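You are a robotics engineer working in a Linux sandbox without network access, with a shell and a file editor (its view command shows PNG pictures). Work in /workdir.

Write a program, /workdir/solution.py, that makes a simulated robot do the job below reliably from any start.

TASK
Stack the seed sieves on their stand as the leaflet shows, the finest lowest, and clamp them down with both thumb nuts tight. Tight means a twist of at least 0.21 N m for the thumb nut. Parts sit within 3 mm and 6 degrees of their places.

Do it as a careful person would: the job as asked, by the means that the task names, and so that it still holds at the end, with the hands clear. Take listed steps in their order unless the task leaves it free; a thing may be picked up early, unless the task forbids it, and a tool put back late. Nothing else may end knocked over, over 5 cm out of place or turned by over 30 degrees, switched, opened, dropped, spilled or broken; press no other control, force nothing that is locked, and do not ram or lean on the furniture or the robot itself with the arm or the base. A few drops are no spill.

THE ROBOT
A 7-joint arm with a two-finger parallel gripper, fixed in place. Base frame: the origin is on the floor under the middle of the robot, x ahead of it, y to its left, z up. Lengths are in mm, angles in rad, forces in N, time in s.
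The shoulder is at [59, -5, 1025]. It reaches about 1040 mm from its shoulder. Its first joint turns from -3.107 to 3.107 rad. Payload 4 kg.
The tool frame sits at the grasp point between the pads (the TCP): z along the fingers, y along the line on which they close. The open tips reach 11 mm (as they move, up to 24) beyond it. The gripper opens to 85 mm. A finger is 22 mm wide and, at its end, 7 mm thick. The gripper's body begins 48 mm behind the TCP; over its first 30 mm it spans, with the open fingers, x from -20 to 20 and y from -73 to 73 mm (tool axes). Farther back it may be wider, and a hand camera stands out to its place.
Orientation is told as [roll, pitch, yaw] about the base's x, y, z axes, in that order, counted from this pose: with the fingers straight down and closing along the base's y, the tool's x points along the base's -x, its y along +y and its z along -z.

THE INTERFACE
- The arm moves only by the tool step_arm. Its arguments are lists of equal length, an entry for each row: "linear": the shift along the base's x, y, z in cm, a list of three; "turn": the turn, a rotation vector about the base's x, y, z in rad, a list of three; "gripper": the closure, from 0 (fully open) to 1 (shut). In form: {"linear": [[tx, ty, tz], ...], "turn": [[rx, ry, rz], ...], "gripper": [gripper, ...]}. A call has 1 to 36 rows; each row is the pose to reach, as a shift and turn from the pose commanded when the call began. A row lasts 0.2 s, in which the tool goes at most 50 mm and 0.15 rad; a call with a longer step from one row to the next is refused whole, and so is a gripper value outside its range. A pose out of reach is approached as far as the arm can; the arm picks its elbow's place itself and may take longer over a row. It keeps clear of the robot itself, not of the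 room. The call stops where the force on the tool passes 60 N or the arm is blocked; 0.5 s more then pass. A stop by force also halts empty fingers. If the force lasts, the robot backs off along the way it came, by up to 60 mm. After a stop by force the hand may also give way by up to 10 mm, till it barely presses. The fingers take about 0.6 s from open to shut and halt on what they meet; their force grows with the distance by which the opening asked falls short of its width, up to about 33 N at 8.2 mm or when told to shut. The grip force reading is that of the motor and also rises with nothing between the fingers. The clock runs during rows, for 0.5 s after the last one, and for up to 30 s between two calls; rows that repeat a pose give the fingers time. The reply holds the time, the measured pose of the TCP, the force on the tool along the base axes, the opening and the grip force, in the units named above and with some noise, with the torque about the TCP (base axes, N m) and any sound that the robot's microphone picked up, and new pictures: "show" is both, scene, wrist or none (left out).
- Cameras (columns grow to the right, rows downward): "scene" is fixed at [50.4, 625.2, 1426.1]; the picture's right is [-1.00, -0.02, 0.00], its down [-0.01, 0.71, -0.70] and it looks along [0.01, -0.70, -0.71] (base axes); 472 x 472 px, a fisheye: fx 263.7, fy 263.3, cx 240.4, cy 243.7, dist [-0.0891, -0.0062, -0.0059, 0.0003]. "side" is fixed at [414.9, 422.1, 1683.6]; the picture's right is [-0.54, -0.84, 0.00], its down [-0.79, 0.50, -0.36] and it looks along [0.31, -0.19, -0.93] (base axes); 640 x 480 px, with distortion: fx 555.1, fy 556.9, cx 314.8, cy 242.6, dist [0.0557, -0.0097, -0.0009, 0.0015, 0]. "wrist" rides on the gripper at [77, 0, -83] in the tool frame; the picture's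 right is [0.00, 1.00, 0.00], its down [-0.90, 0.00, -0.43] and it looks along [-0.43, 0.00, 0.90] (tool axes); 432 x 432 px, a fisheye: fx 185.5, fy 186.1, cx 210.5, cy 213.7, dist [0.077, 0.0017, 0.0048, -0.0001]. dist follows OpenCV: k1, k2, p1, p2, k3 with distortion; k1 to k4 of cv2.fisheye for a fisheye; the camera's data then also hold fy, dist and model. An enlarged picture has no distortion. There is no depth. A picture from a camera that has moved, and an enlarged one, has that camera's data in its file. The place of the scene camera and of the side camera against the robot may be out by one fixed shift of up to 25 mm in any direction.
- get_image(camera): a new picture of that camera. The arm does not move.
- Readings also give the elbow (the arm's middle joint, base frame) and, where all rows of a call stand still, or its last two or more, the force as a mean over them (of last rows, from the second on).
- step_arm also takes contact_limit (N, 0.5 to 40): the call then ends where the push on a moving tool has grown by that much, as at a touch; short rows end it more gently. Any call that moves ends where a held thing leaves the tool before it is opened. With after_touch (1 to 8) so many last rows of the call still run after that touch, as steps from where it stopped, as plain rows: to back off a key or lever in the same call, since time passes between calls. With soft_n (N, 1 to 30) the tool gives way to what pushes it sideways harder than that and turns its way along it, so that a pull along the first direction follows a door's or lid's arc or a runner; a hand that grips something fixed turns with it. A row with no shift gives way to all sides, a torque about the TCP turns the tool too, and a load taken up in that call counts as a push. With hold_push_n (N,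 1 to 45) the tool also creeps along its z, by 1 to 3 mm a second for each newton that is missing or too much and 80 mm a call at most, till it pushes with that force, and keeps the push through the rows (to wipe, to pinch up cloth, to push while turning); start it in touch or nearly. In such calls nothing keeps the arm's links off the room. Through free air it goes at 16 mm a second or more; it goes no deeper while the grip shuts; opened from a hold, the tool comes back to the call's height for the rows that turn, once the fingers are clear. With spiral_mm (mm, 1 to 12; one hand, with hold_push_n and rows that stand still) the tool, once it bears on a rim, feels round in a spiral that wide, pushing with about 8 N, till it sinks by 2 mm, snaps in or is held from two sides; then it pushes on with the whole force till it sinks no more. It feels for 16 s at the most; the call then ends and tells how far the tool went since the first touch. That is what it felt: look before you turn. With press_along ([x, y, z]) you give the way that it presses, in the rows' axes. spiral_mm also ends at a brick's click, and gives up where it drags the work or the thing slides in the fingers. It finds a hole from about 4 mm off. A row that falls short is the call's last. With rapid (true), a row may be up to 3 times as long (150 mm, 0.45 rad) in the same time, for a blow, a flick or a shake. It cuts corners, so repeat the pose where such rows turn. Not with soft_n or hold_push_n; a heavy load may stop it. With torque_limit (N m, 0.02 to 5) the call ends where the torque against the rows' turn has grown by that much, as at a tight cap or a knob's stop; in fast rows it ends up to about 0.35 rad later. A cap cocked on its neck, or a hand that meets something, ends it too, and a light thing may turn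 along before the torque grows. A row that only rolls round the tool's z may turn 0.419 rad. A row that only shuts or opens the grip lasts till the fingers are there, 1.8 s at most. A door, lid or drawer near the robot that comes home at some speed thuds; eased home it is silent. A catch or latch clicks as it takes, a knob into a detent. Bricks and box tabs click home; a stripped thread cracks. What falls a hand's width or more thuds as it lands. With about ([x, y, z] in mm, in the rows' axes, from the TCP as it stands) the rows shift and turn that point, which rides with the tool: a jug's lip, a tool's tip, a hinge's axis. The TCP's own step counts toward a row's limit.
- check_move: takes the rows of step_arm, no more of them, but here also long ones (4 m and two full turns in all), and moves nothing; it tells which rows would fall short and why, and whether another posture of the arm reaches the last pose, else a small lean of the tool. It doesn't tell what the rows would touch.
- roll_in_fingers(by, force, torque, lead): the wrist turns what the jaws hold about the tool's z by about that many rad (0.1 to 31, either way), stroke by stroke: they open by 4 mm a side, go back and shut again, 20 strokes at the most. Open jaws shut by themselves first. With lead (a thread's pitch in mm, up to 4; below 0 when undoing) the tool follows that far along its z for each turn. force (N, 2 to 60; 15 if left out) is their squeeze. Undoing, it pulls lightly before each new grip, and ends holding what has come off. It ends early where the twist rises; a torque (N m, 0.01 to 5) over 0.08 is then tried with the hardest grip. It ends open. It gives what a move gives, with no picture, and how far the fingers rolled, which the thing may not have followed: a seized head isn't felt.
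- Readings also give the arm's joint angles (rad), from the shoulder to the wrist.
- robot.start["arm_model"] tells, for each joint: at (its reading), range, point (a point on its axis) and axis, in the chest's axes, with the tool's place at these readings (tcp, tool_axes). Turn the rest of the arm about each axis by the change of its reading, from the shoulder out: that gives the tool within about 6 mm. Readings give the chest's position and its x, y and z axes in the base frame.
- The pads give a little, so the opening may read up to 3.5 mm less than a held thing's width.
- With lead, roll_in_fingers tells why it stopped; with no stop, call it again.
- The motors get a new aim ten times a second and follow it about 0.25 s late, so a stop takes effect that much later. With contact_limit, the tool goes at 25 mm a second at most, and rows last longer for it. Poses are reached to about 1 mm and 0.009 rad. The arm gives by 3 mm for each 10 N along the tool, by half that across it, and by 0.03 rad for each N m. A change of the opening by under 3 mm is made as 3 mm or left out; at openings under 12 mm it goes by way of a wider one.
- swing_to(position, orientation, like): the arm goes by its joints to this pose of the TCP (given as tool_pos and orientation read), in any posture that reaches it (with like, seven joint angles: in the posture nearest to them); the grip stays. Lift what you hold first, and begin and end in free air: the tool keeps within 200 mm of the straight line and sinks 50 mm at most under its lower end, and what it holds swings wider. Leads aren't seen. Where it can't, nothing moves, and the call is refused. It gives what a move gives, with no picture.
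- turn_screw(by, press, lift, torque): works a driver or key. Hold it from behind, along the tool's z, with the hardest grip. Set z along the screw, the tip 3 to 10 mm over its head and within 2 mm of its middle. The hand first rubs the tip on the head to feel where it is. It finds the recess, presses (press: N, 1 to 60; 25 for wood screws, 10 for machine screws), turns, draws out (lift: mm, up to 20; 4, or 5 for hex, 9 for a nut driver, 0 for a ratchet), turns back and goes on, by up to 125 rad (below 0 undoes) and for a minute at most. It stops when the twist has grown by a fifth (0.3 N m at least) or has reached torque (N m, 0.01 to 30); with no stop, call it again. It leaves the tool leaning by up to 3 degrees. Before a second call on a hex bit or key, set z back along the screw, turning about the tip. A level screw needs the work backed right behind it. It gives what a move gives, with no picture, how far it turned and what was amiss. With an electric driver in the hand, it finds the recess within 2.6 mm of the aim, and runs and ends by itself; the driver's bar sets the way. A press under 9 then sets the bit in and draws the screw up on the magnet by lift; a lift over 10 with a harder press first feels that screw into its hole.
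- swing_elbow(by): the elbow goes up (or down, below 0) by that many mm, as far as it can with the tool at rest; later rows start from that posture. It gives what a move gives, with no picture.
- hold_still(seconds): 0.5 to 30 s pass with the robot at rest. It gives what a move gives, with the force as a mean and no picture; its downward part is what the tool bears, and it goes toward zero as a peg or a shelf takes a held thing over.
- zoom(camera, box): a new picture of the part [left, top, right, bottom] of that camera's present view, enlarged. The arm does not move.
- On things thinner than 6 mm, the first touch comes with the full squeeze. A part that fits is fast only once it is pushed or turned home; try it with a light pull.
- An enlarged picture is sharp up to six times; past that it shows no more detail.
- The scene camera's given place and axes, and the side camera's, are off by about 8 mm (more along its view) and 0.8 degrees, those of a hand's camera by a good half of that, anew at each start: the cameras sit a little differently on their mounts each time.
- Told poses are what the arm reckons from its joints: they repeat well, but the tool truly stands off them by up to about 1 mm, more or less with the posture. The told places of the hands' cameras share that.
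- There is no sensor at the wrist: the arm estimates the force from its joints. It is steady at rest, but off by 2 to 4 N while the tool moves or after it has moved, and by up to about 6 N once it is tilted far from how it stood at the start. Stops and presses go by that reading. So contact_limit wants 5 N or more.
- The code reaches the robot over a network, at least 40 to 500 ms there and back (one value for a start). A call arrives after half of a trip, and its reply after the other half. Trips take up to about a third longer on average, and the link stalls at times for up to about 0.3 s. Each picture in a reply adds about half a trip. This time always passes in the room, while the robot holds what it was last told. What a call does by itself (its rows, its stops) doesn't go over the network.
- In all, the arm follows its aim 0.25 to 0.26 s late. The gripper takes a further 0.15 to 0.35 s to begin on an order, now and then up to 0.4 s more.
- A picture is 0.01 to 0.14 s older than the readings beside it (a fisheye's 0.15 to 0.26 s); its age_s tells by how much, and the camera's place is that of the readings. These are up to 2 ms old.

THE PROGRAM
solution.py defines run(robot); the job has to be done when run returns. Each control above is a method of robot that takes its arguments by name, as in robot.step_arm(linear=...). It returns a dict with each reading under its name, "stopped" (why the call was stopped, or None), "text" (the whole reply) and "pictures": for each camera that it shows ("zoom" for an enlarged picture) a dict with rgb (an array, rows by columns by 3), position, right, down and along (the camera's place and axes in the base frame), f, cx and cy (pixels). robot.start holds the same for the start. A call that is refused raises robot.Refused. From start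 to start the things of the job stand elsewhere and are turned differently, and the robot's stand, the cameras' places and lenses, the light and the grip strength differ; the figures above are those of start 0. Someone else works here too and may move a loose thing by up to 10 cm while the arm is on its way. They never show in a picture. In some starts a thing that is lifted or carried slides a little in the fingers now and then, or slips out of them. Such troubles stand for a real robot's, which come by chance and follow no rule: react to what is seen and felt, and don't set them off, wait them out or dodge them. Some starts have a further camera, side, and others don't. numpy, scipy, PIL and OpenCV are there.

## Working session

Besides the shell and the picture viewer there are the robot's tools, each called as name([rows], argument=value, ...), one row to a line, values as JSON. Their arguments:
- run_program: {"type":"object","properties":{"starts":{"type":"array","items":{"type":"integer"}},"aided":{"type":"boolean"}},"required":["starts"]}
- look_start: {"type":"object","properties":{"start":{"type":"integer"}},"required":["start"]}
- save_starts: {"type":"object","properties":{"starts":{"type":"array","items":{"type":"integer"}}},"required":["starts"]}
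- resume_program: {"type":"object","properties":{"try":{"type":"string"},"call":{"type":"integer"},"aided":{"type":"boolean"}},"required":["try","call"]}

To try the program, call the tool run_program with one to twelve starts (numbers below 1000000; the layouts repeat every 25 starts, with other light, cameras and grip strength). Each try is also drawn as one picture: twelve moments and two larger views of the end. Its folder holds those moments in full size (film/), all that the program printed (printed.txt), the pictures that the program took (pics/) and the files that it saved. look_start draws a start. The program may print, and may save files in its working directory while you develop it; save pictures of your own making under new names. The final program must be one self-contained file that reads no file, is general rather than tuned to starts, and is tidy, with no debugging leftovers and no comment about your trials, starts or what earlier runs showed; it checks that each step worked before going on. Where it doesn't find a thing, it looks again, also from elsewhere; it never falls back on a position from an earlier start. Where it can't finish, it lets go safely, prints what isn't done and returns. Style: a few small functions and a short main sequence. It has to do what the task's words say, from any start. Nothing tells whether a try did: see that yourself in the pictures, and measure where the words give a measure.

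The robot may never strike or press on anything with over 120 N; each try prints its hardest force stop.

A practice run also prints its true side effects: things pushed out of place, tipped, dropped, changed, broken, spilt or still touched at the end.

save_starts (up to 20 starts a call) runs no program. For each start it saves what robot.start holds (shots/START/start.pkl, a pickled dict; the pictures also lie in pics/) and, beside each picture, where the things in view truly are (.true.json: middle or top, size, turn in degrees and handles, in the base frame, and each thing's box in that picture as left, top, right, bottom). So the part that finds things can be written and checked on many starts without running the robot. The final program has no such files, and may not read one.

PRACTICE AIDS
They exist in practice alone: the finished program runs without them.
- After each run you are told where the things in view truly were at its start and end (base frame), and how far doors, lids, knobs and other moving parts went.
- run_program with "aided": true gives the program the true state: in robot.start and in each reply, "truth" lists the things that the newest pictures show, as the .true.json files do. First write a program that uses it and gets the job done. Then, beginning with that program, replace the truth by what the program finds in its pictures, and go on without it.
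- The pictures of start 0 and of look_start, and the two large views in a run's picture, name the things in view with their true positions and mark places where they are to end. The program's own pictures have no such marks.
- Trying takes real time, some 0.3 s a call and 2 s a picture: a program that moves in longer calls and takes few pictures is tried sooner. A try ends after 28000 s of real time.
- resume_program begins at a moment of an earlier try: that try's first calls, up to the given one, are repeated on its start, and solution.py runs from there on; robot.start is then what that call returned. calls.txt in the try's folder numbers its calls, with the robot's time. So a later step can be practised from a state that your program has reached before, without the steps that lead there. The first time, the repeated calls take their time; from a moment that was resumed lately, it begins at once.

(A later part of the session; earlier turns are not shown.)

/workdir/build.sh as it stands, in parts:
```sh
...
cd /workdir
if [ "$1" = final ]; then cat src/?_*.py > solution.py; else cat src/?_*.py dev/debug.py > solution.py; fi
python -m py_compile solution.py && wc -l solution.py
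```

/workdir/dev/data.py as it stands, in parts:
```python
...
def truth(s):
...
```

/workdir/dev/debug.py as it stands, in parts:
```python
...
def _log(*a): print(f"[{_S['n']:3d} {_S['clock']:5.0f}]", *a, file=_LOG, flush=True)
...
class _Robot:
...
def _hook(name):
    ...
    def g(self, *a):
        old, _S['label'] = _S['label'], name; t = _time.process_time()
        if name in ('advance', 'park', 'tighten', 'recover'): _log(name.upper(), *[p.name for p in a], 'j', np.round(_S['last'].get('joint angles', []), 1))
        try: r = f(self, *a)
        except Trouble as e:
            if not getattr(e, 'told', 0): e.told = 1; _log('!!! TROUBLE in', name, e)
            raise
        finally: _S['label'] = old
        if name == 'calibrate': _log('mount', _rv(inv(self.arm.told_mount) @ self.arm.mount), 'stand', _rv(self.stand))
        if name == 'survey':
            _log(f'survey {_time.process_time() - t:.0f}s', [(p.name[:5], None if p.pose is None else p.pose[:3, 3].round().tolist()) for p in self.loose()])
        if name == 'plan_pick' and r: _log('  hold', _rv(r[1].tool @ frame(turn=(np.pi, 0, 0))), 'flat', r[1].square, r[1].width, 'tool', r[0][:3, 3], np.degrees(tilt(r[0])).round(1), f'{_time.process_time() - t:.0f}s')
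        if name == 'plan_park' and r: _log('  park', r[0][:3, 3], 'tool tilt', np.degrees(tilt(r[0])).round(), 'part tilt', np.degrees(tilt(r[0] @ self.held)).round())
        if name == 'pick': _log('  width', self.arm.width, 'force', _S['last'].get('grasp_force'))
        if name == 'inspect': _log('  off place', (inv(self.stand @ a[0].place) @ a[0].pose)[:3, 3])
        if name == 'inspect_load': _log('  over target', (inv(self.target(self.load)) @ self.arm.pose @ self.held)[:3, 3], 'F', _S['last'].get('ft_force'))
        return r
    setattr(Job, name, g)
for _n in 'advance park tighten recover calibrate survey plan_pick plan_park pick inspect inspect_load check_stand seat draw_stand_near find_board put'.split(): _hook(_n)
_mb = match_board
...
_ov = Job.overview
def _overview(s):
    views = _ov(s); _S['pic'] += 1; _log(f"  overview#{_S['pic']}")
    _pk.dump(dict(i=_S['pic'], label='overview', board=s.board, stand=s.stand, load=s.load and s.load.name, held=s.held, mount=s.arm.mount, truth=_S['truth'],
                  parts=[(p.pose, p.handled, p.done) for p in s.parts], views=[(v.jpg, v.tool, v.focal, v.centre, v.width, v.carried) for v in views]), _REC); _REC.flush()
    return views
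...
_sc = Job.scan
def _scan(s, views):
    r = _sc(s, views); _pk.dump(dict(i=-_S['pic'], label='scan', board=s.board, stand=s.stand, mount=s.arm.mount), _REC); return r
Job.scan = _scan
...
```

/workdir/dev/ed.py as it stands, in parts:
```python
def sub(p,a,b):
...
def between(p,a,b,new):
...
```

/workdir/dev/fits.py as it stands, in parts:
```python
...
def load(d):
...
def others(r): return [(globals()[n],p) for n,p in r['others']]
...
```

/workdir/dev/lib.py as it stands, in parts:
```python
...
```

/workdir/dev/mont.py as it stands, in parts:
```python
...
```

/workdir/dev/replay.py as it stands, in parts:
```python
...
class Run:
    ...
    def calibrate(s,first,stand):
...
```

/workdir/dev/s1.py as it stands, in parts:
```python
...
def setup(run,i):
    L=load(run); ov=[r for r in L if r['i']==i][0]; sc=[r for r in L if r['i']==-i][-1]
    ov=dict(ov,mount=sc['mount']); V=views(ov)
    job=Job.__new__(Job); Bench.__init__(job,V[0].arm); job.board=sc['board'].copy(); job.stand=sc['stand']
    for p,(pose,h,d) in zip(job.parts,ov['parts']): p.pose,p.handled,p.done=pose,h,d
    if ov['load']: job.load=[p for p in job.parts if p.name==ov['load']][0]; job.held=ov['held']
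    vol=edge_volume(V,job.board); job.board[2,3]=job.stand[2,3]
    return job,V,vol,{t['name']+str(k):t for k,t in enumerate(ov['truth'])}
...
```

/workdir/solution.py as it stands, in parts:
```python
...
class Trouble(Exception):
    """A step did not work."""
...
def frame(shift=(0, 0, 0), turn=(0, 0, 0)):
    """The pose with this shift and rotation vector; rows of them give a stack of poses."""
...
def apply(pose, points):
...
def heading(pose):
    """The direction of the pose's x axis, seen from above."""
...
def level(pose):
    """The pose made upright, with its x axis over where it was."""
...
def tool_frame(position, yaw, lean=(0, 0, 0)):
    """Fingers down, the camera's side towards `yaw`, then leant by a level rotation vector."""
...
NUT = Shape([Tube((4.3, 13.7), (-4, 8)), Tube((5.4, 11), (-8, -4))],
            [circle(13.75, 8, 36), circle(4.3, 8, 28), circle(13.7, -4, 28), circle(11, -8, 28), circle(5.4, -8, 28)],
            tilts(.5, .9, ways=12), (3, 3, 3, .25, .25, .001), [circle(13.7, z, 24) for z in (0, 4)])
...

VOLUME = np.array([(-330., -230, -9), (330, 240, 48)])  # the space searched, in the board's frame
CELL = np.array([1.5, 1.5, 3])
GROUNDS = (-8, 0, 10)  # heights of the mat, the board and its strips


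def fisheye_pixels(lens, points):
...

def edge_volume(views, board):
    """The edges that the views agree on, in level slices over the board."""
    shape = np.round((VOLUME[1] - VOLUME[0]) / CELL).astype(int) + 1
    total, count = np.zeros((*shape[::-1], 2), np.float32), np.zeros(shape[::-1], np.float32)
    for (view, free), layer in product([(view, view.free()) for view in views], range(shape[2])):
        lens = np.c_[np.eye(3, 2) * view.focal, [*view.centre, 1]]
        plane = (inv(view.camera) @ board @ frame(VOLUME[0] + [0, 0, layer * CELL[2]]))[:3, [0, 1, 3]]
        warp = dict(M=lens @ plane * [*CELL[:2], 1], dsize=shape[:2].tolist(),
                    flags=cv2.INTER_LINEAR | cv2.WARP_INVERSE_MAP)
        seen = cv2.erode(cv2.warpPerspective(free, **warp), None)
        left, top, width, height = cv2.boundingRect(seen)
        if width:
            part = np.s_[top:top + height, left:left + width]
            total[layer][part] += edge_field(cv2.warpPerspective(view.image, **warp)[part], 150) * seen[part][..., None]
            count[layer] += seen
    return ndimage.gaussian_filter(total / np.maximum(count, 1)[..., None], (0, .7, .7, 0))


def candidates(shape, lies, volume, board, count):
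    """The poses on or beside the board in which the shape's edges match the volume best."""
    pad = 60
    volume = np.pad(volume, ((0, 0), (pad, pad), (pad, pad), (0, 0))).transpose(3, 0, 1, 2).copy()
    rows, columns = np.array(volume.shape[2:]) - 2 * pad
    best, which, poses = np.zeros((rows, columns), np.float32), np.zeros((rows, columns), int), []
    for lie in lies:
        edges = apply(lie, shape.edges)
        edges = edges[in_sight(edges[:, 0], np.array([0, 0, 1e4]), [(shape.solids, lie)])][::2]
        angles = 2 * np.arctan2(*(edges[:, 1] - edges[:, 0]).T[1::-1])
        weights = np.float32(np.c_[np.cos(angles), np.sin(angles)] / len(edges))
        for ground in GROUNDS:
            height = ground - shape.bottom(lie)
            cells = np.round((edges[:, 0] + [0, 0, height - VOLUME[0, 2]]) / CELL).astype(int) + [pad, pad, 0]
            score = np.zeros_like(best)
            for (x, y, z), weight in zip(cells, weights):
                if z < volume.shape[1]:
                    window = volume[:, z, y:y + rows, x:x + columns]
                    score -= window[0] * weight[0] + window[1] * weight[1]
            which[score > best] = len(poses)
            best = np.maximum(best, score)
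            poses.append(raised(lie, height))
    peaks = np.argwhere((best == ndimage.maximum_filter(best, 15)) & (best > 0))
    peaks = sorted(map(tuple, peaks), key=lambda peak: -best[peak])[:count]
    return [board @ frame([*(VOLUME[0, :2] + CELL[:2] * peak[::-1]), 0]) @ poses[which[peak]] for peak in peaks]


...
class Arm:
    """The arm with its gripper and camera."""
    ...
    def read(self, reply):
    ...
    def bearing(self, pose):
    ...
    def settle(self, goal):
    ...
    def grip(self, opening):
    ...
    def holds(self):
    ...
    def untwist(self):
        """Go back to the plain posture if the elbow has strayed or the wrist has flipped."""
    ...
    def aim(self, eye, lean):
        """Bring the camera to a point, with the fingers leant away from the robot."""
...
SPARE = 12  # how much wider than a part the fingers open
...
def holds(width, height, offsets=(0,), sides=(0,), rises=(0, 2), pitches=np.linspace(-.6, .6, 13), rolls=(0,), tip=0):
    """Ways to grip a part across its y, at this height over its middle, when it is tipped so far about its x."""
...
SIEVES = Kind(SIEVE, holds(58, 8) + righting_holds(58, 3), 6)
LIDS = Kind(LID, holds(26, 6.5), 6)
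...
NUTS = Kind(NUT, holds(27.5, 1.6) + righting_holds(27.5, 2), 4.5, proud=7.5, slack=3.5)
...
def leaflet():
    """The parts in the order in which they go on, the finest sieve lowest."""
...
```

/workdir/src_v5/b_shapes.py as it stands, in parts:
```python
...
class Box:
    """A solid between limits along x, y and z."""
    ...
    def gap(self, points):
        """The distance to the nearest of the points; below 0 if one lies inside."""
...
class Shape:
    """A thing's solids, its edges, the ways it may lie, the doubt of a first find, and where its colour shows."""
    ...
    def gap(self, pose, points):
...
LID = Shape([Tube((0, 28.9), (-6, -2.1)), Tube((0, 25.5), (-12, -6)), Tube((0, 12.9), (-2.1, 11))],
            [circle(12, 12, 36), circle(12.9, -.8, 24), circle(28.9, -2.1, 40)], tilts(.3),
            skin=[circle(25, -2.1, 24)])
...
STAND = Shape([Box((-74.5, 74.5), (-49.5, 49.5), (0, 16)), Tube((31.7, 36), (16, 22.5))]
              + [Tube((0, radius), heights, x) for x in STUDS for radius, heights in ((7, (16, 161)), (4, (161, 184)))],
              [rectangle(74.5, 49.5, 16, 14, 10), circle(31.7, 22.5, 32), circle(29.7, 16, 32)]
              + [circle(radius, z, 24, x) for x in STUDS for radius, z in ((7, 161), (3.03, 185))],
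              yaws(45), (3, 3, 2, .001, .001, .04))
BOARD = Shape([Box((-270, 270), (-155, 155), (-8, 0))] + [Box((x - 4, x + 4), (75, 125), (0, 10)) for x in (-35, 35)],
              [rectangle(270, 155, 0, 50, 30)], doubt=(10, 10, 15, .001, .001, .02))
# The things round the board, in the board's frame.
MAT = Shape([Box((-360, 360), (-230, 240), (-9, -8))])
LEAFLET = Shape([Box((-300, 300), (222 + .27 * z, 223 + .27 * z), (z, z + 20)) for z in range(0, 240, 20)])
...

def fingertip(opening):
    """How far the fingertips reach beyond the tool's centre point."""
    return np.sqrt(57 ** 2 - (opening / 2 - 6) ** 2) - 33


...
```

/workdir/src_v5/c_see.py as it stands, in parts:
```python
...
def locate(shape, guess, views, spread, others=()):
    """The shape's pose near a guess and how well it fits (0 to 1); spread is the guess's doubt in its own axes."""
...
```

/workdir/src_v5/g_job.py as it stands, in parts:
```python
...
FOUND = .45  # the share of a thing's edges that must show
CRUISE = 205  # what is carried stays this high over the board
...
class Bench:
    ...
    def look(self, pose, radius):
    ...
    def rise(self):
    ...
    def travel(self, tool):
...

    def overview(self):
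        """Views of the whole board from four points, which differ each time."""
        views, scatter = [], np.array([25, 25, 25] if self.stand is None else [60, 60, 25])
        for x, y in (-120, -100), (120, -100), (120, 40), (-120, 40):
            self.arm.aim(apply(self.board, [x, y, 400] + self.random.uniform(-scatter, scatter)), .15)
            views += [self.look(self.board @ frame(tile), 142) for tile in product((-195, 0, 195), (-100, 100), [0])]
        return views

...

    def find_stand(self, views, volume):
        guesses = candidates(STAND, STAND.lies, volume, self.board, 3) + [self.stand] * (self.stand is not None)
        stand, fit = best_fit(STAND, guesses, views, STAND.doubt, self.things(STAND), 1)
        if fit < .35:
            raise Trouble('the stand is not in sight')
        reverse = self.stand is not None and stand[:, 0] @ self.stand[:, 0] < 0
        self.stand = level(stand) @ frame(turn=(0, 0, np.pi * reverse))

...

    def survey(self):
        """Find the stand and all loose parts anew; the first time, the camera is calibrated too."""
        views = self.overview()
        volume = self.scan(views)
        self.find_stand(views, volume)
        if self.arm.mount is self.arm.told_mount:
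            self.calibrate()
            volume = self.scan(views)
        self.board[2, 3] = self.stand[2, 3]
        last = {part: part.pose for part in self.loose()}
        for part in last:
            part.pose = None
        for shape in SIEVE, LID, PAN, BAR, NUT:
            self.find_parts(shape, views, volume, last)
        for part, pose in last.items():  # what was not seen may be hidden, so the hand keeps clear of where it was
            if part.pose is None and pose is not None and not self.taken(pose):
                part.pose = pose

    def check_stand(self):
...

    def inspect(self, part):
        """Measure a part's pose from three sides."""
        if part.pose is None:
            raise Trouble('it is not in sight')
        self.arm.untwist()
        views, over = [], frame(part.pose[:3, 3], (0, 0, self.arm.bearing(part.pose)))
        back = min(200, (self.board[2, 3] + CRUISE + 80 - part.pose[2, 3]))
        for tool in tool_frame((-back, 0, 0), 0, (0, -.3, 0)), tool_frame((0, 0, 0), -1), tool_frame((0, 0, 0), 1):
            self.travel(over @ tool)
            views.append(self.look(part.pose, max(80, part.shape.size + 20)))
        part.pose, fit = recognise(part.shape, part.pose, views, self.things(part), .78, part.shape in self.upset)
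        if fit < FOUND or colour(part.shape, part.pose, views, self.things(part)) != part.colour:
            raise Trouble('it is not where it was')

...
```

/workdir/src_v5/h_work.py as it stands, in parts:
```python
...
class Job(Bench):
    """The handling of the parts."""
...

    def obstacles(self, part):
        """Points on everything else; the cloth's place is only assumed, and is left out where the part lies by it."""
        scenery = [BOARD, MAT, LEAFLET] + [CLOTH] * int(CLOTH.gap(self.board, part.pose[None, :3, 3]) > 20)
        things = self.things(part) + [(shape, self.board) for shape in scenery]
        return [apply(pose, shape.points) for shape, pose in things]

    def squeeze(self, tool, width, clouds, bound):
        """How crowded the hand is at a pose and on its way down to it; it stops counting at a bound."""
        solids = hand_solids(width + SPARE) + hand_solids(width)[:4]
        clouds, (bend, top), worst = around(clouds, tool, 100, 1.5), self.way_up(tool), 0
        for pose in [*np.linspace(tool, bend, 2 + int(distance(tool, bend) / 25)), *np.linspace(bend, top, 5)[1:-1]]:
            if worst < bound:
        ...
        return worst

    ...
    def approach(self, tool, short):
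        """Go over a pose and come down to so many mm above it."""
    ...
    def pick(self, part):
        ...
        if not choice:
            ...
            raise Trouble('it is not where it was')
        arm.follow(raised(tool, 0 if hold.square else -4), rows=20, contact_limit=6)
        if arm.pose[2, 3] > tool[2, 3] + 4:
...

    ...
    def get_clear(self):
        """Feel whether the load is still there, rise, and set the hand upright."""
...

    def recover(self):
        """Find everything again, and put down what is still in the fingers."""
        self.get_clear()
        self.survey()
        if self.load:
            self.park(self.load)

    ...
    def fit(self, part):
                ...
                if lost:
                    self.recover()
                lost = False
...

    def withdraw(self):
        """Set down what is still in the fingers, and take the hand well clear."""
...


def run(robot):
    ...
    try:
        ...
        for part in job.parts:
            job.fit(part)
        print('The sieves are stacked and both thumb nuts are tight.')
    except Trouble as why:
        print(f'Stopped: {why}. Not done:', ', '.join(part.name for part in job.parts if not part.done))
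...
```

View /workdir/pics/a.png

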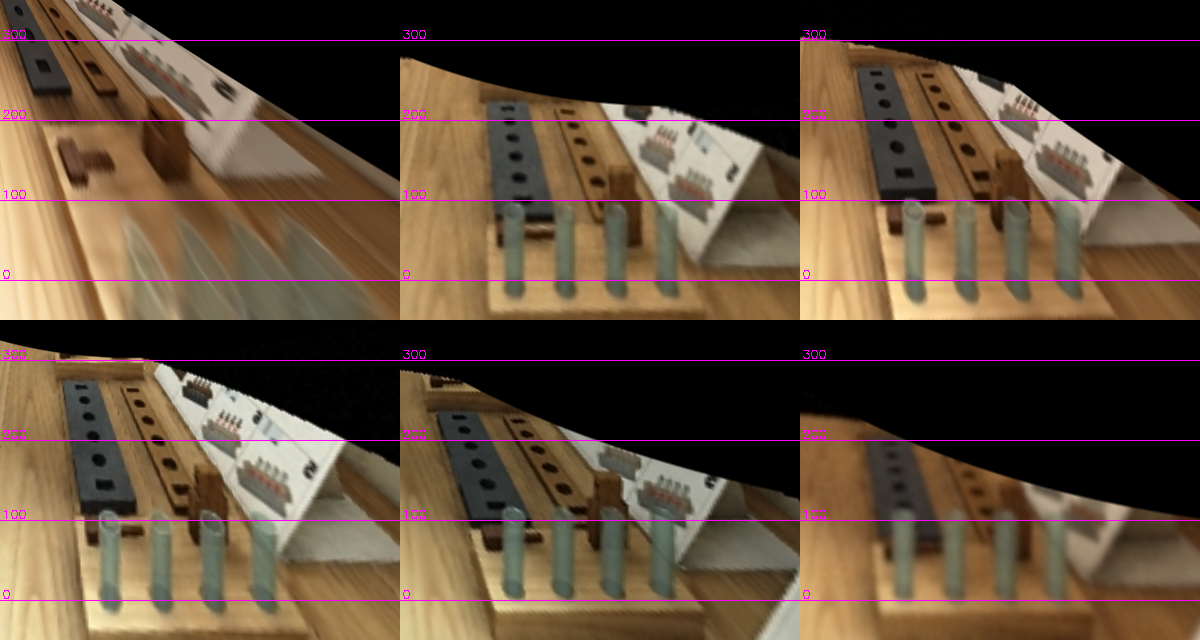

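```bash
cd /workdir/dev && python - <<'E'
from ed import *
# scenery
between('b_shapes.py',"MAT = Shape(","\n\ndef fingertip","""TABLE = Shape([Box((-480, 480), (-230, 350), (-9, -8))])
LEAFLET = Shape([Box((-300, 300), (222 + .27 * z, 223 + .27 * z), (z, z + 20)) for z in range(0, 260, 20)])
CLOTH = Shape([Box((-480, -285), (60, 300), (-8, 60))])
GLASSWARE = Shape([Box((400, 480), (50, 340), (-8, 115))])
""")
# search areas
between('c_see.py',"VOLUME = np.array","CELL = ","""# The spaces searched, in the board's frame: the mat, and for a part that has rolled away the table round it.
NEAR = np.array([(-330., -230, -9), (330, 240, 48)])
WIDE = np.array([(-460., -230, -9), (460, 330, 48)])
""")
sub('c_see.py',"GROUNDS = (-8, 0, 10)  # heights of the mat, the board and its strips\n","GROUNDS = (-8, 0, 10)  # heights of the mat, the board and its strips\nVolume = namedtuple('Volume', 'corner edges')\n")
sub('c_see.py',"def edge_volume(views, board):","def edge_volume(views, board, space):")
sub('c_see.py',"(VOLUME[1] - VOLUME[0])","(space[1] - space[0])")
sub('c_see.py',"frame(VOLUME[0] + [0, 0, layer","frame(space[0] + [0, 0, layer")
sub('c_see.py',"    return ndimage.gaussian_filter(total / np.maximum(count, 1)[..., None], (0, .7, .7, 0))","    return Volume(space[0], ndimage.gaussian_filter(total / np.maximum(count, 1)[..., None], (0, .7, .7, 0)))")
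sub('c_see.py',"""    pad = 60
    volume = np.pad(volume, ((0, 0), (pad, pad), (pad, pad), (0, 0))).transpose(3, 0, 1, 2).copy()
    rows, columns = np.array(volume.shape[2:]) - 2 * pad
""","""    pad, (layers, rows, columns, _) = 60, volume.edges.shape
    padded = np.pad(volume.edges, ((0, 0), (pad, pad), (pad, pad), (0, 0))).transpose(3, 0, 1, 2).copy()
""")
sub('c_see.py',"height - VOLUME[0, 2]]","height - volume.corner[2]]")
sub('c_see.py',"""                if z < volume.shape[1]:
                    window = volume[:, z,""","""                if z < layers:
                    window = padded[:, z,""")
sub('c_see.py',"(VOLUME[0, :2] + CELL","(volume.corner[:2] + CELL")
between('g_job.py',"    def overview(self):","    def find_stand","""    def overview(self, space):
        \"\"\"Views of a whole space from four points, which differ each time.\"\"\"
        views, scatter = [], np.array([25, 25, 25] if self.stand is None else [60, 60, 25])
        tiles = list(product(*(np.linspace(a + 135, b - 135, int((b - a) / 185)) for a, b in space.T[:2]), [0]))
        for x, y in (-120, -100), (120, -100), (120, 40), (-120, 40):
            self.arm.aim(apply(self.board, [x, y, 400] + self.random.uniform(-scatter, scatter)), .15)
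            views += [self.look(self.board @ frame(tile), 142) for tile in tiles]
        return views

    def scan(self, views, space):
        self.board = level(locate(BOARD, self.board, views, BOARD.doubt)[0])
        return edge_volume(views, self.board, space)

""")
sub('g_job.py',"def survey(self):","def survey(self, space):")
sub('g_job.py',"self.overview()","self.overview(space)")
sub('g_job.py',"self.scan(views)","self.scan(views, space)")
between('g_job.py',"    def inspect(self, part):","        part.pose, fit = recognise","""    def views_of(self, part):
        \"\"\"Views of a part from three sides; the hand stays well in front of the leaflet.\"\"\"
        self.arm.untwist()
        x, y, z = apply(inv(self.board), part.pose[:3, 3])
        views, over = [], frame(apply(self.board, [x, min(y, 200), z]), (0, 0, self.arm.bearing(part.pose)))
        back = min(200, CRUISE + 80 - z)
        for tool in tool_frame((-back, 0, 0), 0, (0, -.3, 0)), tool_frame((0, 0, 0), -1), tool_frame((0, 0, 0), 1):
            self.travel(over @ tool)
            views.append(self.look(part.pose, max(80, part.shape.size + 20)))
        return views

    def inspect(self, part):
        \"\"\"Measure a part's pose.\"\"\"
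        if part.pose is None:
            raise Trouble('it is not in sight')
        views = self.views_of(part)
""")
between('h_work.py',"    def obstacles(self, part):","    def squeeze(","""    def obstacles(self, part):
        \"\"\"Points on everything else; the places of cloth and leaflet are only assumed, so they yield to the part.\"\"\"
        scenery = [BOARD, TABLE, GLASSWARE] + [CLOTH] * int(CLOTH.gap(self.board, part.pose[None, :3, 3]) > 20)
        behind = max(0, apply(inv(self.board) @ part.pose, part.shape.points)[:, 1].max() - LEAFLET.solids[0].low[1])
        things = [(shape, self.board) for shape in scenery] + [(LEAFLET, self.board @ frame((0, behind, 0)))]
        return [apply(pose, shape.points) for shape, pose in self.things(part) + things]

""")
sub('h_work.py',"0 if hold.square else -4)","0 if hold.square else -6)")
sub('h_work.py',"""    def recover(self):
        \"\"\"Find everything again, and put down what is still in the fingers.\"\"\"
        self.get_clear()
        self.survey()
""","""    def recover(self, part):
        \"\"\"Find everything again, at times further afield, and put down what is still in the fingers.\"\"\"
        self.get_clear()
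        self.survey(WIDE if len(part.doubted) % 3 == 2 else NEAR)
""")
sub('h_work.py',"self.recover()","self.recover(part)")
sub('h_work.py',"    def withdraw(self):","""    def centre_stack(self, x, y):
        \"\"\"Close the fingers round the top of the stack, as nearly along its offset as the bar allows.\"\"\"
        yaw = heading(self.stand) - np.clip(np.arctan(x / y), -.4, .4)
        tool = min((tool_frame(apply(self.stand, [0, 0, 140]), yaw + turn) for turn in (0, np.pi)), key=self.arm.twist)
        opening = SIEVES.holds[0].width + SPARE
        self.arm.grip(opening)
        self.approach(tool, 0)
        self.arm.settle(tool)
        self.arm.grip(0)
        self.arm.grip(opening)
        self.rise()

    def check_stack(self):
        \"\"\"The stack may creep while the nuts are turned: look at its lid once more, and centre it if need be.\"\"\"
        lid = next(part for part in self.parts if part.kind is LIDS)
        place, lid.done = self.stand @ lid.place, False
        for slack in 1.7, 2.2, 2.8, 2.8:
            pose, fit = locate(LID, place, self.views_of(lid), (2, 2, .5, .01, .01, .001), self.things(lid))
            x, y, _ = (inv(place) @ pose)[:3, 3]
            if fit > FOUND and np.hypot(x, y) < slack:
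                lid.done = True
                return
            if fit > FOUND:
                self.centre_stack(x, y)
        raise Trouble('the lid is not seen in its place under the bar')

    def withdraw(self):""")
sub('h_work.py',"""            job.fit(part)
        print(""","""            job.fit(part)
        job.check_stack()
        print(""")
sub('dev/debug.py',"""def _overview(s):
    views = _ov(s);""","""def _overview(s, space):
    views = _ov(s, space);""")
sub('dev/debug.py',"""def _scan(s, views):
    r = _sc(s, views);""","""def _scan(s, views, space):
    r = _sc(s, views, space);""")
sub('dev/debug.py',"draw_stand_near find_board put'","draw_stand_near find_board put check_stack centre_stack'")
sub('dev/debug.py',"        if name == 'pick': _log","        if name == 'centre_stack': _log('CENTRED from', np.array(a))\n        if name == 'pick': _log")
sub('dev/s1.py',"edge_volume(V,job.board)","edge_volume(V,job.board,WIDE if len(V)>24 else NEAR)")
E
cd ..; grep -n "MAT\b\|VOLUME" src/*.py; awk 'length>120{print FILENAME": "FNR}' src/*.py; cat > dev/shim.py <<'E'
# build a solution.py that can resume: shim.py run first_calibration_call n_done
from replay import *
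import subprocess
run,first,done=sys.argv[1],int(sys.argv[2]),int(sys.argv[3]); s=int(run.split('start')[1])%25
r=Run(run); t=truth(s)['sieve stand']
job=r.calibrate(first,frame([*t['centre'][:2],749],(0,0,np.radians(t['yaw']))))
B=frame([*BOARD_[s][:2],749],(0,0,np.radians(BOARD_[s][2])))
if B[:2,1]@B[:2,3]<0: B=B@frame(turn=(0,0,np.pi))
st=pickle.load(open(f'/workdir/shots/{s}/start.pkl','rb'))
subprocess.run('/workdir/build.sh')
open('/workdir/solution.py','a').write(f'''
def run(robot):
    robot = _Robot(robot); start = dict(robot.start)
    start['pictures'] = robot.get_image(camera='wrist')['pictures']; start['arm_model'] = dict(point={np.array(st['arm_model']['point']).tolist()})
    robot.start = start
    arm = Arm(robot); arm.opening = start['grip_width']; job = Job(arm)
    arm.mount = arm.told_mount @ np.array({(inv(r.arm.told_mount)@r.arm.mount).tolist()})
    job.stand, job.board = np.array({job.stand.tolist()}), np.array({B.tolist()})
    for p in job.parts[:{done}]: p.done, p.tight, p.pose = True, p.kind is NUTS, job.stand @ p.place
    try:
{open('/workdir/dev/tail.txt').read()}
    except Trouble as why: print('Stopped', why)
    except Exception: _log(_tb.format_exc()); raise
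    finally: job.withdraw()
''')
E
cat > dev/tail.txt <<'E'
        job.get_clear(); job.check_stand(); job.check_stack(); print('ok')
E
cd dev; export OMP_NUM_THREADS=1 OPENBLAS_NUM_THREADS=1; python shim.py 038_start1024 39 9; tail -15 ../solution.py | cut -c1-150
```

```text
src/d_find.py:3:VOLUME = np.array([(-330., -230, -9), (330, 240, 48)])  # the space searched, in the board's frame
src/d_find.py:39:    shape = np.round((VOLUME[1] - VOLUME[0]) / CELL).astype(int) + 1
src/d_find.py:43:        plane = (inv(view.camera) @ board @ frame(VOLUME[0] + [0, 0, layer * CELL[2]]))[:3, [0, 1, 3]]
src/d_find.py:68:            cells = np.round((edges[:, 0] + [0, 0, height - VOLUME[0, 2]]) / CELL).astype(int) + [pad, pad, 0]
src/d_find.py:79:    return [board @ frame([*(VOLUME[0, :2] + CELL[:2] * peak[::-1]), 0]) @ poses[which[peak]] for peak in peaks]
src/h_work.py:28:        scenery = [BOARD, MAT, LEAFLET] + [CLOTH] * int(CLOTH.gap(self.board, part.pose[None, :3, 3]) > 20)
1348 solution.py

def run(robot):
    robot = _Robot(robot); start = dict(robot.start)
    start['pictures'] = robot.get_image(camera='wrist')['pictures']; start['arm_model'] = dict(point=[[60.0, 0.0, -128.4], [56.1, -3.7, 0.0], [133.4, 
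    robot.start = start
    arm = Arm(robot); arm.opening = start['grip_width']; job = Job(arm)
    arm.mount = arm.told_mount @ np.array([[0.9999802007805978, 0.005428025343897164, -0.0031834867144963693, -1.9549208353854106], [-0.00545138582919
    job.stand, job.board = np.array([[0.9114877773908459, -0.4113271589223067, 0.0, 616.2427388824424], [0.4113271589223067, 0.9114877773908457, 0.0, 
    for p in job.parts[:9]: p.done, p.tight, p.pose = True, p.kind is NUTS, job.stand @ p.place
    try:
        job.get_clear(); job.check_stand(); job.check_stack(); print('ok')

    except Trouble as why: print('Stopped', why)
    except Exception: _log(_tb.format_exc()); raise
    finally: job.withdraw()Traceback (most recent call last):
  File "<stdin>", line 9, in <module>
  File "/workdir/dev/ed.py", line 4, in between
    p='/workdir/'+(p if '/' in p else 'src/'+p); s=open(p).read(); i=s.index(a); j=s.index(b,i) if b else len(s); open(p,'w').write(s[:i]+new+s[j:])
                                                                     ~~~~~~~^^^
ValueError: substring not found
```

resume_program(try="038_start1024", call=467, aided=true)

```text
start 1024: the program crashed; ended at 996 s after 12 calls; force stops 0; side effects: none; picture: runs/040_start1024/film.png
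truly, at the start (base frame, mm): sieve stand middle [616.0, 248.0, 842.0], turned 24.0 degrees; catch pan middle [526.0, 392.0, 764.0], turned 131.0 degrees; blue sieve middle [531.0, 9.0, 764.0], turned -104.0 degrees; green sieve middle [635.0, 489.0, 764.0], turned -38.0 degrees; yellow sieve middle [554.0, 105.0, 764.0], turned -90.0 degrees; red sieve middle [684.0, 385.0, 764.0], turned -90.0 degrees; sieve lid middle [659.0, 105.0, 761.0], turned -90.0 degrees; clamp bar middle [789.0, 248.0, 755.0], turned -98.0 degrees; thumb nut middle [475.0, 508.0, 755.0], turned -6.0 degrees; thumb nut middle [607.0, 27.0, 757.0], turned 146.0 degrees
truly, at the end (base frame, mm): sieve stand middle [616.0, 248.0, 842.0], turned 25.0 degrees; catch pan middle [617.0, 247.0, 780.0], turned 153.0 degrees; blue sieve middle [616.0, 248.0, 804.0], turned -42.0 degrees; green sieve middle [615.0, 247.0, 828.0], turned -15.0 degrees; yellow sieve middle [616.0, 247.0, 852.0], turned -77.0 degrees; red sieve middle [617.0, 247.0, 876.0], turned -97.0 degrees; sieve lid middle [616.0, 246.0, 897.0], turned -79.0 degrees; clamp bar middle [615.0, 247.0, 916.0], turned -155.0 degrees; thumb nut middle [770.0, -126.0, 748.0], turned -103.0 degrees; thumb nut middle [565.0, 224.0, 930.0], turned 154.0 degrees; sieve board middle [639.0, 240.0, 750.0], turned -90.0 degrees
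Traceback (most recent call last):
  File "solution.py", line 1359, in run
    job.get_clear(); job.check_stand(); job.check_stack(); print('ok')
                                        ^^^^^^^^^^^^^^^
AttributeError: 'Job' object has no attribute 'check_stack'. Did you mean: 'check_stand'?
```

```bash
cd /workdir/dev && diff -rq ../src ../src_v5; python - <<'E'
from ed import *
F='d_find.py'
between(F,"VOLUME = np.array","CELL = ","""# The spaces searched, in the board's frame: the mat, and for a part that has rolled away the table round it.
NEAR = np.array([(-330., -230, -9), (330, 240, 48)])
WIDE = np.array([(-460., -230, -9), (460, 330, 48)])
""")
sub(F,"GROUNDS = (-8, 0, 10)  # heights of the mat, the board and its strips\n","GROUNDS = (-8, 0, 10)  # heights of the mat, the board and its strips\nVolume = namedtuple('Volume', 'corner edges')\n")
sub(F,"def edge_volume(views, board):","def edge_volume(views, board, space):")
sub(F,"(VOLUME[1] - VOLUME[0])","(space[1] - space[0])")
sub(F,"frame(VOLUME[0] + [0, 0, layer","frame(space[0] + [0, 0, layer")
sub(F,"    return ndimage.gaussian_filter(total / np.maximum(count, 1)[..., None], (0, .7, .7, 0))","    return Volume(space[0], ndimage.gaussian_filter(total / np.maximum(count, 1)[..., None], (0, .7, .7, 0)))")
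sub(F,"""    pad = 60
    volume = np.pad(volume, ((0, 0), (pad, pad), (pad, pad), (0, 0))).transpose(3, 0, 1, 2).copy()
    rows, columns = np.array(volume.shape[2:]) - 2 * pad
""","""    pad, (layers, rows, columns, _) = 60, volume.edges.shape
    padded = np.pad(volume.edges, ((0, 0), (pad, pad), (pad, pad), (0, 0))).transpose(3, 0, 1, 2).copy()
""")
sub(F,"height - VOLUME[0, 2]]","height - volume.corner[2]]")
sub(F,"""                if z < volume.shape[1]:
                    window = volume[:, z,""","""                if z < layers:
                    window = padded[:, z,""")
sub(F,"(VOLUME[0, :2] + CELL","(volume.corner[:2] + CELL")
between('g_job.py',"    def overview(self):","    def find_stand","""    def overview(self, space):
        \"\"\"Views of a whole space from four points, which differ each time.\"\"\"
        views, scatter = [], np.array([25, 25, 25] if self.stand is None else [60, 60, 25])
        tiles = list(product(*(np.linspace(a + 135, b - 135, int((b - a) / 185)) for a, b in space.T[:2]), [0]))
        for x, y in (-120, -100), (120, -100), (120, 40), (-120, 40):
            self.arm.aim(apply(self.board, [x, y, 400] + self.random.uniform(-scatter, scatter)), .15)
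            views += [self.look(self.board @ frame(tile), 142) for tile in tiles]
        return views

    def scan(self, views, space):
        self.board = level(locate(BOARD, self.board, views, BOARD.doubt)[0])
        return edge_volume(views, self.board, space)

""")
sub('g_job.py',"def survey(self):","def survey(self, space):")
sub('g_job.py',"self.overview()","self.overview(space)")
sub('g_job.py',"self.scan(views)","self.scan(views, space)")
between('g_job.py',"    def inspect(self, part):","        part.pose, fit = recognise","""    def views_of(self, part):
        \"\"\"Views of a part from three sides; the hand stays well in front of the leaflet.\"\"\"
        self.arm.untwist()
        x, y, z = apply(inv(self.board), part.pose[:3, 3])
        views, over = [], frame(apply(self.board, [x, min(y, 200), z]), (0, 0, self.arm.bearing(part.pose)))
        back = min(200, CRUISE + 80 - z)
        for tool in tool_frame((-back, 0, 0), 0, (0, -.3, 0)), tool_frame((0, 0, 0), -1), tool_frame((0, 0, 0), 1):
            self.travel(over @ tool)
            views.append(self.look(part.pose, max(80, part.shape.size + 20)))
        return views

    def inspect(self, part):
        \"\"\"Measure a part's pose.\"\"\"
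        if part.pose is None:
            raise Trouble('it is not in sight')
        views = self.views_of(part)
""")
between('h_work.py',"    def obstacles(self, part):","    def squeeze(","""    def obstacles(self, part):
        \"\"\"Points on everything else; the places of cloth and leaflet are only assumed, so they yield to the part.\"\"\"
        scenery = [BOARD, TABLE, GLASSWARE] + [CLOTH] * int(CLOTH.gap(self.board, part.pose[None, :3, 3]) > 20)
        behind = max(0, apply(inv(self.board) @ part.pose, part.shape.points)[:, 1].max() - LEAFLET.solids[0].low[1])
        things = [(shape, self.board) for shape in scenery] + [(LEAFLET, self.board @ frame((0, behind, 0)))]
        return [apply(pose, shape.points) for shape, pose in self.things(part) + things]

""")
sub('h_work.py',"0 if hold.square else -4)","0 if hold.square else -6)")
sub('h_work.py',"""    def recover(self):
        \"\"\"Find everything again, and put down what is still in the fingers.\"\"\"
        self.get_clear()
        self.survey()
""","""    def recover(self, part):
        \"\"\"Find everything again, at times further afield, and put down what is still in the fingers.\"\"\"
        self.get_clear()
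        self.survey(WIDE if len(part.doubted) % 3 == 2 else NEAR)
""")
sub('h_work.py',"self.recover()","self.recover(part)")
sub('h_work.py',"    def withdraw(self):","""    def centre_stack(self, x, y):
        \"\"\"Close the fingers round the top of the stack, as nearly along its offset as the bar allows.\"\"\"
        yaw = heading(self.stand) - np.clip(np.arctan(x / y), -.4, .4)
        tool = min((tool_frame(apply(self.stand, [0, 0, 140]), yaw + turn) for turn in (0, np.pi)), key=self.arm.twist)
        opening = SIEVES.holds[0].width + SPARE
        self.arm.grip(opening)
        self.approach(tool, 0)
        self.arm.settle(tool)
        self.arm.grip(0)
        self.arm.grip(opening)
        self.rise()

    def check_stack(self):
        \"\"\"The stack may creep while the nuts are turned: look at its lid once more, and centre it if need be.\"\"\"
        lid = next(part for part in self.parts if part.kind is LIDS)
        place, lid.done = self.stand @ lid.place, False
        for slack in 1.7, 2.2, 2.8, 2.8:
            pose, fit = locate(LID, place, self.views_of(lid), (2, 2, .5, .01, .01, .001), self.things(lid))
            x, y, _ = (inv(place) @ pose)[:3, 3]
            if fit > FOUND and np.hypot(x, y) < slack:
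                lid.done = True
                return
            if fit > FOUND:
                self.centre_stack(x, y)
        raise Trouble('the lid is not seen in its place under the bar')

    def withdraw(self):""")
sub('h_work.py',"""            job.fit(part)
        print(""","""            job.fit(part)
        job.check_stack()
        print(""")
sub('dev/debug.py',"""def _overview(s):
    views = _ov(s);""","""def _overview(s, space):
    views = _ov(s, space);""")
sub('dev/debug.py',"""def _scan(s, views):
    r = _sc(s, views);""","""def _scan(s, views, space):
    r = _sc(s, views, space);""")
sub('dev/debug.py',"draw_stand_near find_board put'","draw_stand_near find_board put check_stack centre_stack'")
sub('dev/debug.py',"        if name == 'pick': _log","        if name == 'centre_stack': _log('CENTRED from', np.array(a))\n        if name == 'pick': _log")
sub('dev/s1.py',"edge_volume(V,job.board)","edge_volume(V,job.board,WIDE if len(V)>24 else NEAR)")
E
cd ..; grep -n "MAT\b\|VOLUME" src/*.py; awk 'length>120{print FILENAME": "FNR}' src/*.py
cat > dev/tail.txt <<'E'
        nut = job.parts[8]; nut.handled = True; nut.pose = frame((607, 27, 757)); job.upset.add(NUT)
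        nut.doubted = [nut.pose] * 2
        job.recover(nut); job.fit(nut); job.check_stack(); print('ok')
        job.centre_stack(1., 1.); job.check_stack()
E
cd dev; export OMP_NUM_THREADS=1 OPENBLAS_NUM_THREADS=1; python shim.py 038_start1024 39 8; python -m pyflakes ../src/../solution.py 2>/dev/null | head
```

```text
Files ../src/b_shapes.py and ../src_v5/b_shapes.py differ
Files ../src/f_parts.py and ../src_v5/f_parts.py differ
1386 solution.py
```

resume_program(try="038_start1024", call=467, aided=true)

```text
start 1024: the program ran to its end; ended at 1418 s after 160 calls; force stops 0; side effects: none; picture: runs/041_start1024/film.png
truly, at the start (base frame, mm): sieve stand middle [616.0, 248.0, 842.0], turned 24.0 degrees; catch pan middle [526.0, 392.0, 764.0], turned 131.0 degrees; blue sieve middle [531.0, 9.0, 764.0], turned -104.0 degrees; green sieve middle [635.0, 489.0, 764.0], turned -38.0 degrees; yellow sieve middle [554.0, 105.0, 764.0], turned -90.0 degrees; red sieve middle [684.0, 385.0, 764.0], turned -90.0 degrees; sieve lid middle [659.0, 105.0, 761.0], turned -90.0 degrees; clamp bar middle [789.0, 248.0, 755.0], turned -98.0 degrees; thumb nut middle [475.0, 508.0, 755.0], turned -6.0 degrees; thumb nut middle [607.0, 27.0, 757.0], turned 146.0 degrees
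truly, at the end (base frame, mm): sieve stand middle [616.0, 248.0, 842.0], turned 24.0 degrees; catch pan middle [617.0, 247.0, 780.0], turned 152.0 degrees; blue sieve middle [616.0, 248.0, 804.0], turned -42.0 degrees; green sieve middle [615.0, 247.0, 828.0], turned -15.0 degrees; yellow sieve middle [616.0, 247.0, 852.0], turned -77.0 degrees; red sieve middle [616.0, 247.0, 876.0], turned -97.0 degrees; sieve lid middle [615.0, 247.0, 897.0], turned -79.0 degrees; clamp bar middle [616.0, 247.0, 916.0], turned -156.0 degrees; thumb nut middle [667.0, 271.0, 930.0], turned 107.0 degrees; thumb nut middle [565.0, 225.0, 930.0], turned 154.0 degrees; sieve board middle [639.0, 240.0, 750.0], turned -90.0 degrees
ok
```

```bash
cd /workdir && cut -c1-200 runs/041_start1024/log.txt; grep "centre_stack" runs/041_start1024/all.txt | cut -c1-170
```

```text
[  1     0] RECOVER second thumb nut j []
[ 56  1003]   overview#1
[ 56  1003] survey 115s [('secon', [770.0, -127.0, 748.0])]
[ 56  1003] ADVANCE second thumb nut j [ 0.5  0.8  0.2  0.7 -0.2  1.5  0.1]
[ 62  1046]   fit#2 inspect NUT q 0.79 moved [ 0.2  0.5 -1.   0.4  0.5 -0. ] tilt 0.7 err [ 0.4 -1.3 -0.7] true tilt 0 thumb nut
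[ 62  1046]   off place [ -70.6 -404.3 -182.6]
[ 62  1046]   hold [ 5.8  0.  20.2 -0.  17.2  0. ] flat True 27.5 tool [ 770.5 -121.8  767.6] 16.5 8s
[ 67  1068]   fit#3 pick NUT q 0.90 moved [-0.3  0.2  1.1  0.6 -0.4 -2.3] tilt 0.5 err [ 0.6 -1.   0.3] true tilt 0 thumb nut
[ 71  1078]   width 27.2 force 45.0
[ 72  1078]   fit#4 inspect_load NUT q 0.82 moved [-0.5 -0.2 -0.7  0.1  0.4 -1.5] tilt 0.2 err [ 0.6 -1.2 -0.8] true tilt 0 thumb nut
[ 72  1078]   over target [ -89.9 -391.    23.9] F [-0.2, 0.3, -0.3]
[ 77  1085]   fit#5 check_stand STAND q 0.78 moved [ 0.9 -0.3 -0.2 -0.2 -0.1 -0.1] tilt 0.2 
[ 79  1087]   fit#6 inspect_load NUT q 0.86 moved [ 0.5 -0.2  0.2  0.  -0.1 -3.8] tilt 0.4 err [ 0.5 -0.4 -0.5] true tilt 0 thumb nut
[ 79  1087]   over target [ 0.6  0.2 12.1] F [-0.2, -0.5, -1.7]
[ 85  1103]   fit#7 inspect_load NUT q 0.84 moved [ 0.9 -0.3 -0.3  0.  -0.1 -0.7] tilt 0.2 err [-0.1 -0.5 -1.1] true tilt 0 thumb nut
[ 85  1103]   over target [-0.4  2.  -0.1] F [-1.9, 1.6, 1.9]
[ 88  1107] ADVANCE second thumb nut j [ 0.3  1.1  0.6  0.2 -0.8  2.  -1.2]
[ 96  1123]   fit#8 inspect NUT q 0.89 moved [ 1.4 -0.2  0.3 -0.3 -0.  -0. ] tilt 0.4 err [ 0.2 -0.9 -0.5] true tilt 0 thumb nut
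[ 96  1123]   off place [-0.4  0.6  7.8]
[ 96  1123] TIGHTEN second thumb nut j [ 0.4  1.  -0.1  0.5  0.1  1.7  1. ]
[101  1127]   fit#9 check_stand STAND q 0.66 moved [-1.6  0.6 -0.2 -0.  -0.1 -0. ] tilt 0.1 
[107  1197]     roll_in_fingers   15.359 [666.9, 270.4, 952.7] F [0.2, -0.3, 0.6] w 41.6
[108  1256]     roll_in_fingers   12.566 [666.7, 270.3, 950.0] F [-0.9, 1.2, 0.0] w 41.6
[109  1319]     roll_in_fingers the twist at the wrist rose to the torque asked for  9.652 [666.8, 270.6, 948.3] F [-0.3, -1.1, 0.3] w 42.0
[110  1332]     roll_in_fingers the twist at the wrist rose to the torque asked for  0.035 [666.9, 270.7, 948.3] F [-0.8, 0.3, 0.4] w 41.2
[117  1343]   fit#10 inspect NUT q 0.89 moved [ 0.9  0.5 -0.3 -0.1  0.2  0. ] tilt 0.2 err [-0.3 -0.5 -0.8] true tilt 0 thumb nut
[117  1343]   off place [ 0.9  0.5 -0.3]
[123  1354]   fit#11 check_stack LID q 0.78 moved [ 0.7 -1.7  0.1  0.6 -0.   0.1] tilt 0.6 err [ 0.5 -0.7 -0.4] true tilt 0 sieve lid
[133  1371] CENTRED from [ 0.7 -1.7]
[139  1381]   fit#12 check_stack LID q 0.68 moved [ 0.2 -0.2  0.7  0.2  0.7 -0.1] tilt 0.7 err [ 0.4 -0.6  0.2] true tilt 0 sieve lid
[149  1399] CENTRED from [1. 1.]
[155  1409]   fit#13 check_stack LID q 0.66 moved [ 0.3 -0.8  0.3  1.9  2.2 -0. ] tilt 2.9 err [ 0.8 -1.1 -0.2] true tilt 0 sieve lid
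124 1355.9 centre_stack step_arm 2 [0. 0. 0.] [615.9, 247.3, 979.1] [0.002, -0.004, -1.724] [-0.2, -0.5, -1.4] [0.22, 0.11, 0.07] 70.0 [0.346, 0.791, -0.18, 0.897, 0.133,
125 1357.8 centre_stack step_arm 6 [-0.8 -0.8 -0.2] [614.8, 246.1, 978.7] [-0.004, 0.005, -2.318] [-0.8, 1.0, -1.2] [-0.06, -0.05, -0.06] 70.0 [0.387, 0.775, -0.061, 0.91
126 1362.2 centre_stack step_arm 4 [  0.3   0.4 -90.2] [614.9, 246.7, 888.3] [0.002, -0.001, -2.318] [-2.1, 1.5, 0.9] [0.06, -0.24, 0.05] 70.0 [0.405, 0.838, -0.026, 1.08
127 1363.3 centre_stack step_arm 2 [ 0.2 -0.2  0.2] [615.0, 246.8, 888.7] [0.002, -0.001, -2.318] [-2.1, 1.4, 0.9] [0.06, -0.25, 0.06] 70.0 [0.405, 0.838, -0.026, 1.086, 
128 1364.3 centre_stack step_arm 2 [ 0.1 -0.3 -0.2] [615.0, 246.8, 888.7] [0.002, -0.002, -2.327] [-2.2, 0.2, 0.5] [0.22, -0.27, 0.07] 70.0 [0.407, 0.838, -0.024, 1.086, 
129 1365.4 centre_stack step_arm 2 [ 0.1 -0.3 -0.2] [615.8, 245.8, 888.6] [-0.007, 0.0, -2.318] [0.0, -1.1, 0.3] [0.42, 0.05, 0.01] 70.0 [0.398, 0.841, -0.03, 1.08, 0.017
130 1366.5 centre_stack step_arm 2 [-0.7  0.7 -0.1] [615.2, 246.9, 888.7] [0.002, 0.0, -2.318] [-0.7, -0.5, 0.6] [0.32, -0.09, 0.03] 70.0 [0.407, 0.838, -0.026, 1.086, 0.
131 1368.4 centre_stack step_arm 2 [0. 0. 0.] [615.2, 246.8, 888.9] [0.004, -0.002, -2.318] [-0.2, -0.5, 0.6] [0.3, -0.01, 0.01] 58.0 [0.407, 0.838, -0.026, 1.086, 0.023,
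132 1369.8 centre_stack step_arm 2 [0. 0. 0.] [615.2, 246.8, 888.9] [0.004, 0.0, -2.318] [-0.2, -0.4, 0.5] [0.3, -0.01, 0.01] 70.8 [0.407, 0.838, -0.026, 1.086, 0.023, 1.
133 1371.3 centre_stack step_arm 4 [ 0.  0. 90.] [615.4, 246.6, 978.3] [0.004, 0.0, -2.318] [-1.0, -1.2, 0.3] [0.36, -0.08, 0.03] 70.8 [0.405, 0.778, -0.03, 0.909, 0.023,
140 1382.5 centre_stack step_arm 2 [0. 0. 0.] [616.7, 247.4, 979.7] [0.005, -0.001, -1.728] [-0.2, -0.8, 0.7] [0.29, 0.04, -0.07] 70.8 [0.347, 0.789, -0.175, 0.897, 0.127
141 1385.5 centre_stack step_arm 12 [-1.6 -0.9 -0.8] [615.2, 246.5, 979.1] [-0.003, 0.005, -3.115] [0.4, 0.5, -0.5] [0.1, 0.17, -0.02] 70.8 [0.476, 0.771, 0.148, 0.923, -
142 1390.0 centre_stack step_arm 4 [ -0.1   0.  -90.6] [615.0, 246.1, 887.8] [0.003, -0.002, -3.114] [0.0, 0.5, 2.2] [0.19, 0.0, -0.15] 70.8 [0.48, 0.838, 0.138, 1.087, -
143 1391.0 centre_stack step_arm 2 [0.1 0.4 0.7] [614.6, 246.8, 888.2] [0.003, -0.002, -3.114] [0.1, 0.8, 1.5] [0.14, 0.02, -0.17] 70.8 [0.482, 0.838, 0.138, 1.089, -0.10
144 1392.1 centre_stack step_arm 2 [ 0.5 -0.3  0.3] [615.6, 246.1, 889.2] [-0.003, 0.005, -3.114] [-0.4, -0.7, -0.5] [0.26, -0.04, -0.14] 70.8 [0.478, 0.831, 0.136, 1.098
145 1393.1 centre_stack step_arm 2 [-0.5  0.4 -0.7] [615.2, 246.6, 888.0] [-0.003, -0.003, -3.12] [-1.2, -0.3, 0.0] [0.31, -0.11, -0.09] 70.8 [0.476, 0.838, 0.136, 1.087,
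146 1394.2 centre_stack step_arm 2 [-0.1 -0.1  0.5] [614.7, 246.8, 888.8] [0.004, 0.003, -3.121] [-2.0, 0.5, -1.1] [0.21, -0.24, -0.13] 70.8 [0.483, 0.834, 0.14, 1.094, -
147 1396.3 centre_stack step_arm 2 [0. 0. 0.] [614.6, 246.8, 888.7] [0.004, 0.002, -3.121] [-1.8, 0.4, -0.9] [0.2, -0.2, -0.14] 57.3 [0.483, 0.834, 0.14, 1.094, -0.106, 1
148 1397.8 centre_stack step_arm 2 [0. 0. 0.] [614.6, 246.8, 888.7] [0.004, 0.002, -3.121] [-1.8, 0.6, -1.1] [0.19, -0.2, -0.14] 70.4 [0.483, 0.834, 0.14, 1.094, -0.106, 
149 1399.2 centre_stack step_arm 4 [ 0.   0.  90.2] [614.9, 246.9, 979.7] [0.002, 0.003, -3.121] [-1.0, 0.4, 0.0] [0.19, 0.1, 0.08] 70.4 [0.476, 0.773, 0.143, 0.916, -0.0
```

```bash
cd /workdir/dev; export OMP_NUM_THREADS=1 OPENBLAS_NUM_THREADS=1; cat > st2.py <<'E'
from fits import *
from lib import rv
for d in sys.argv[1:]:
  for d in sorted(glob.glob('/workdir/runs/'+d)):
    L=load(d.split('/')[-1]); sc=[r for r in L if r['label']=='scan']
    R=[r for r in L if r['label']=='check_stack']
    ref=[r['pose'] for r in L if r['label']=='check_stand'][:6]
    print(d[-12:],'early',np.mean([p[:2,3] for p in ref],0),'true',[t['centre'][:2] for t in R[0]['truth'] if t['name']=='sieve stand'])
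    for r in R:
        o=others(r); st=o[-1][1]; V=views(r)
        p,q=locate(STAND,st,V,(2,2,.1,.001,.001,.02),o[:-1]+[(LID,r['guess'])])
        print('  kept',st[:2,3],'refit',p[:2,3],round(q,2),'lid',r['pose'][:2,3],round(r['q'],2),[t['centre'][:2] for t in r['truth'] if t['name']=='sieve lid'])
E
python st2.py '041*'
```

```text
41_start1024 early [615.97 246.61] true [[616.0, 248.0]]
  kept [615.14 246.55] refit [616.26 247.02] 0.73 lid [616.49 245.3 ] 0.78 [[616.0, 246.0]]
  kept [615.14 246.55] refit [616.01 246.99] 0.81 lid [615.38 246.44] 0.68 [[615.0, 247.0]]
  kept [615.14 246.55] refit [616.09 246.9 ] 0.74 lid [615.77 245.93] 0.66 [[615.0, 247.0]]
```

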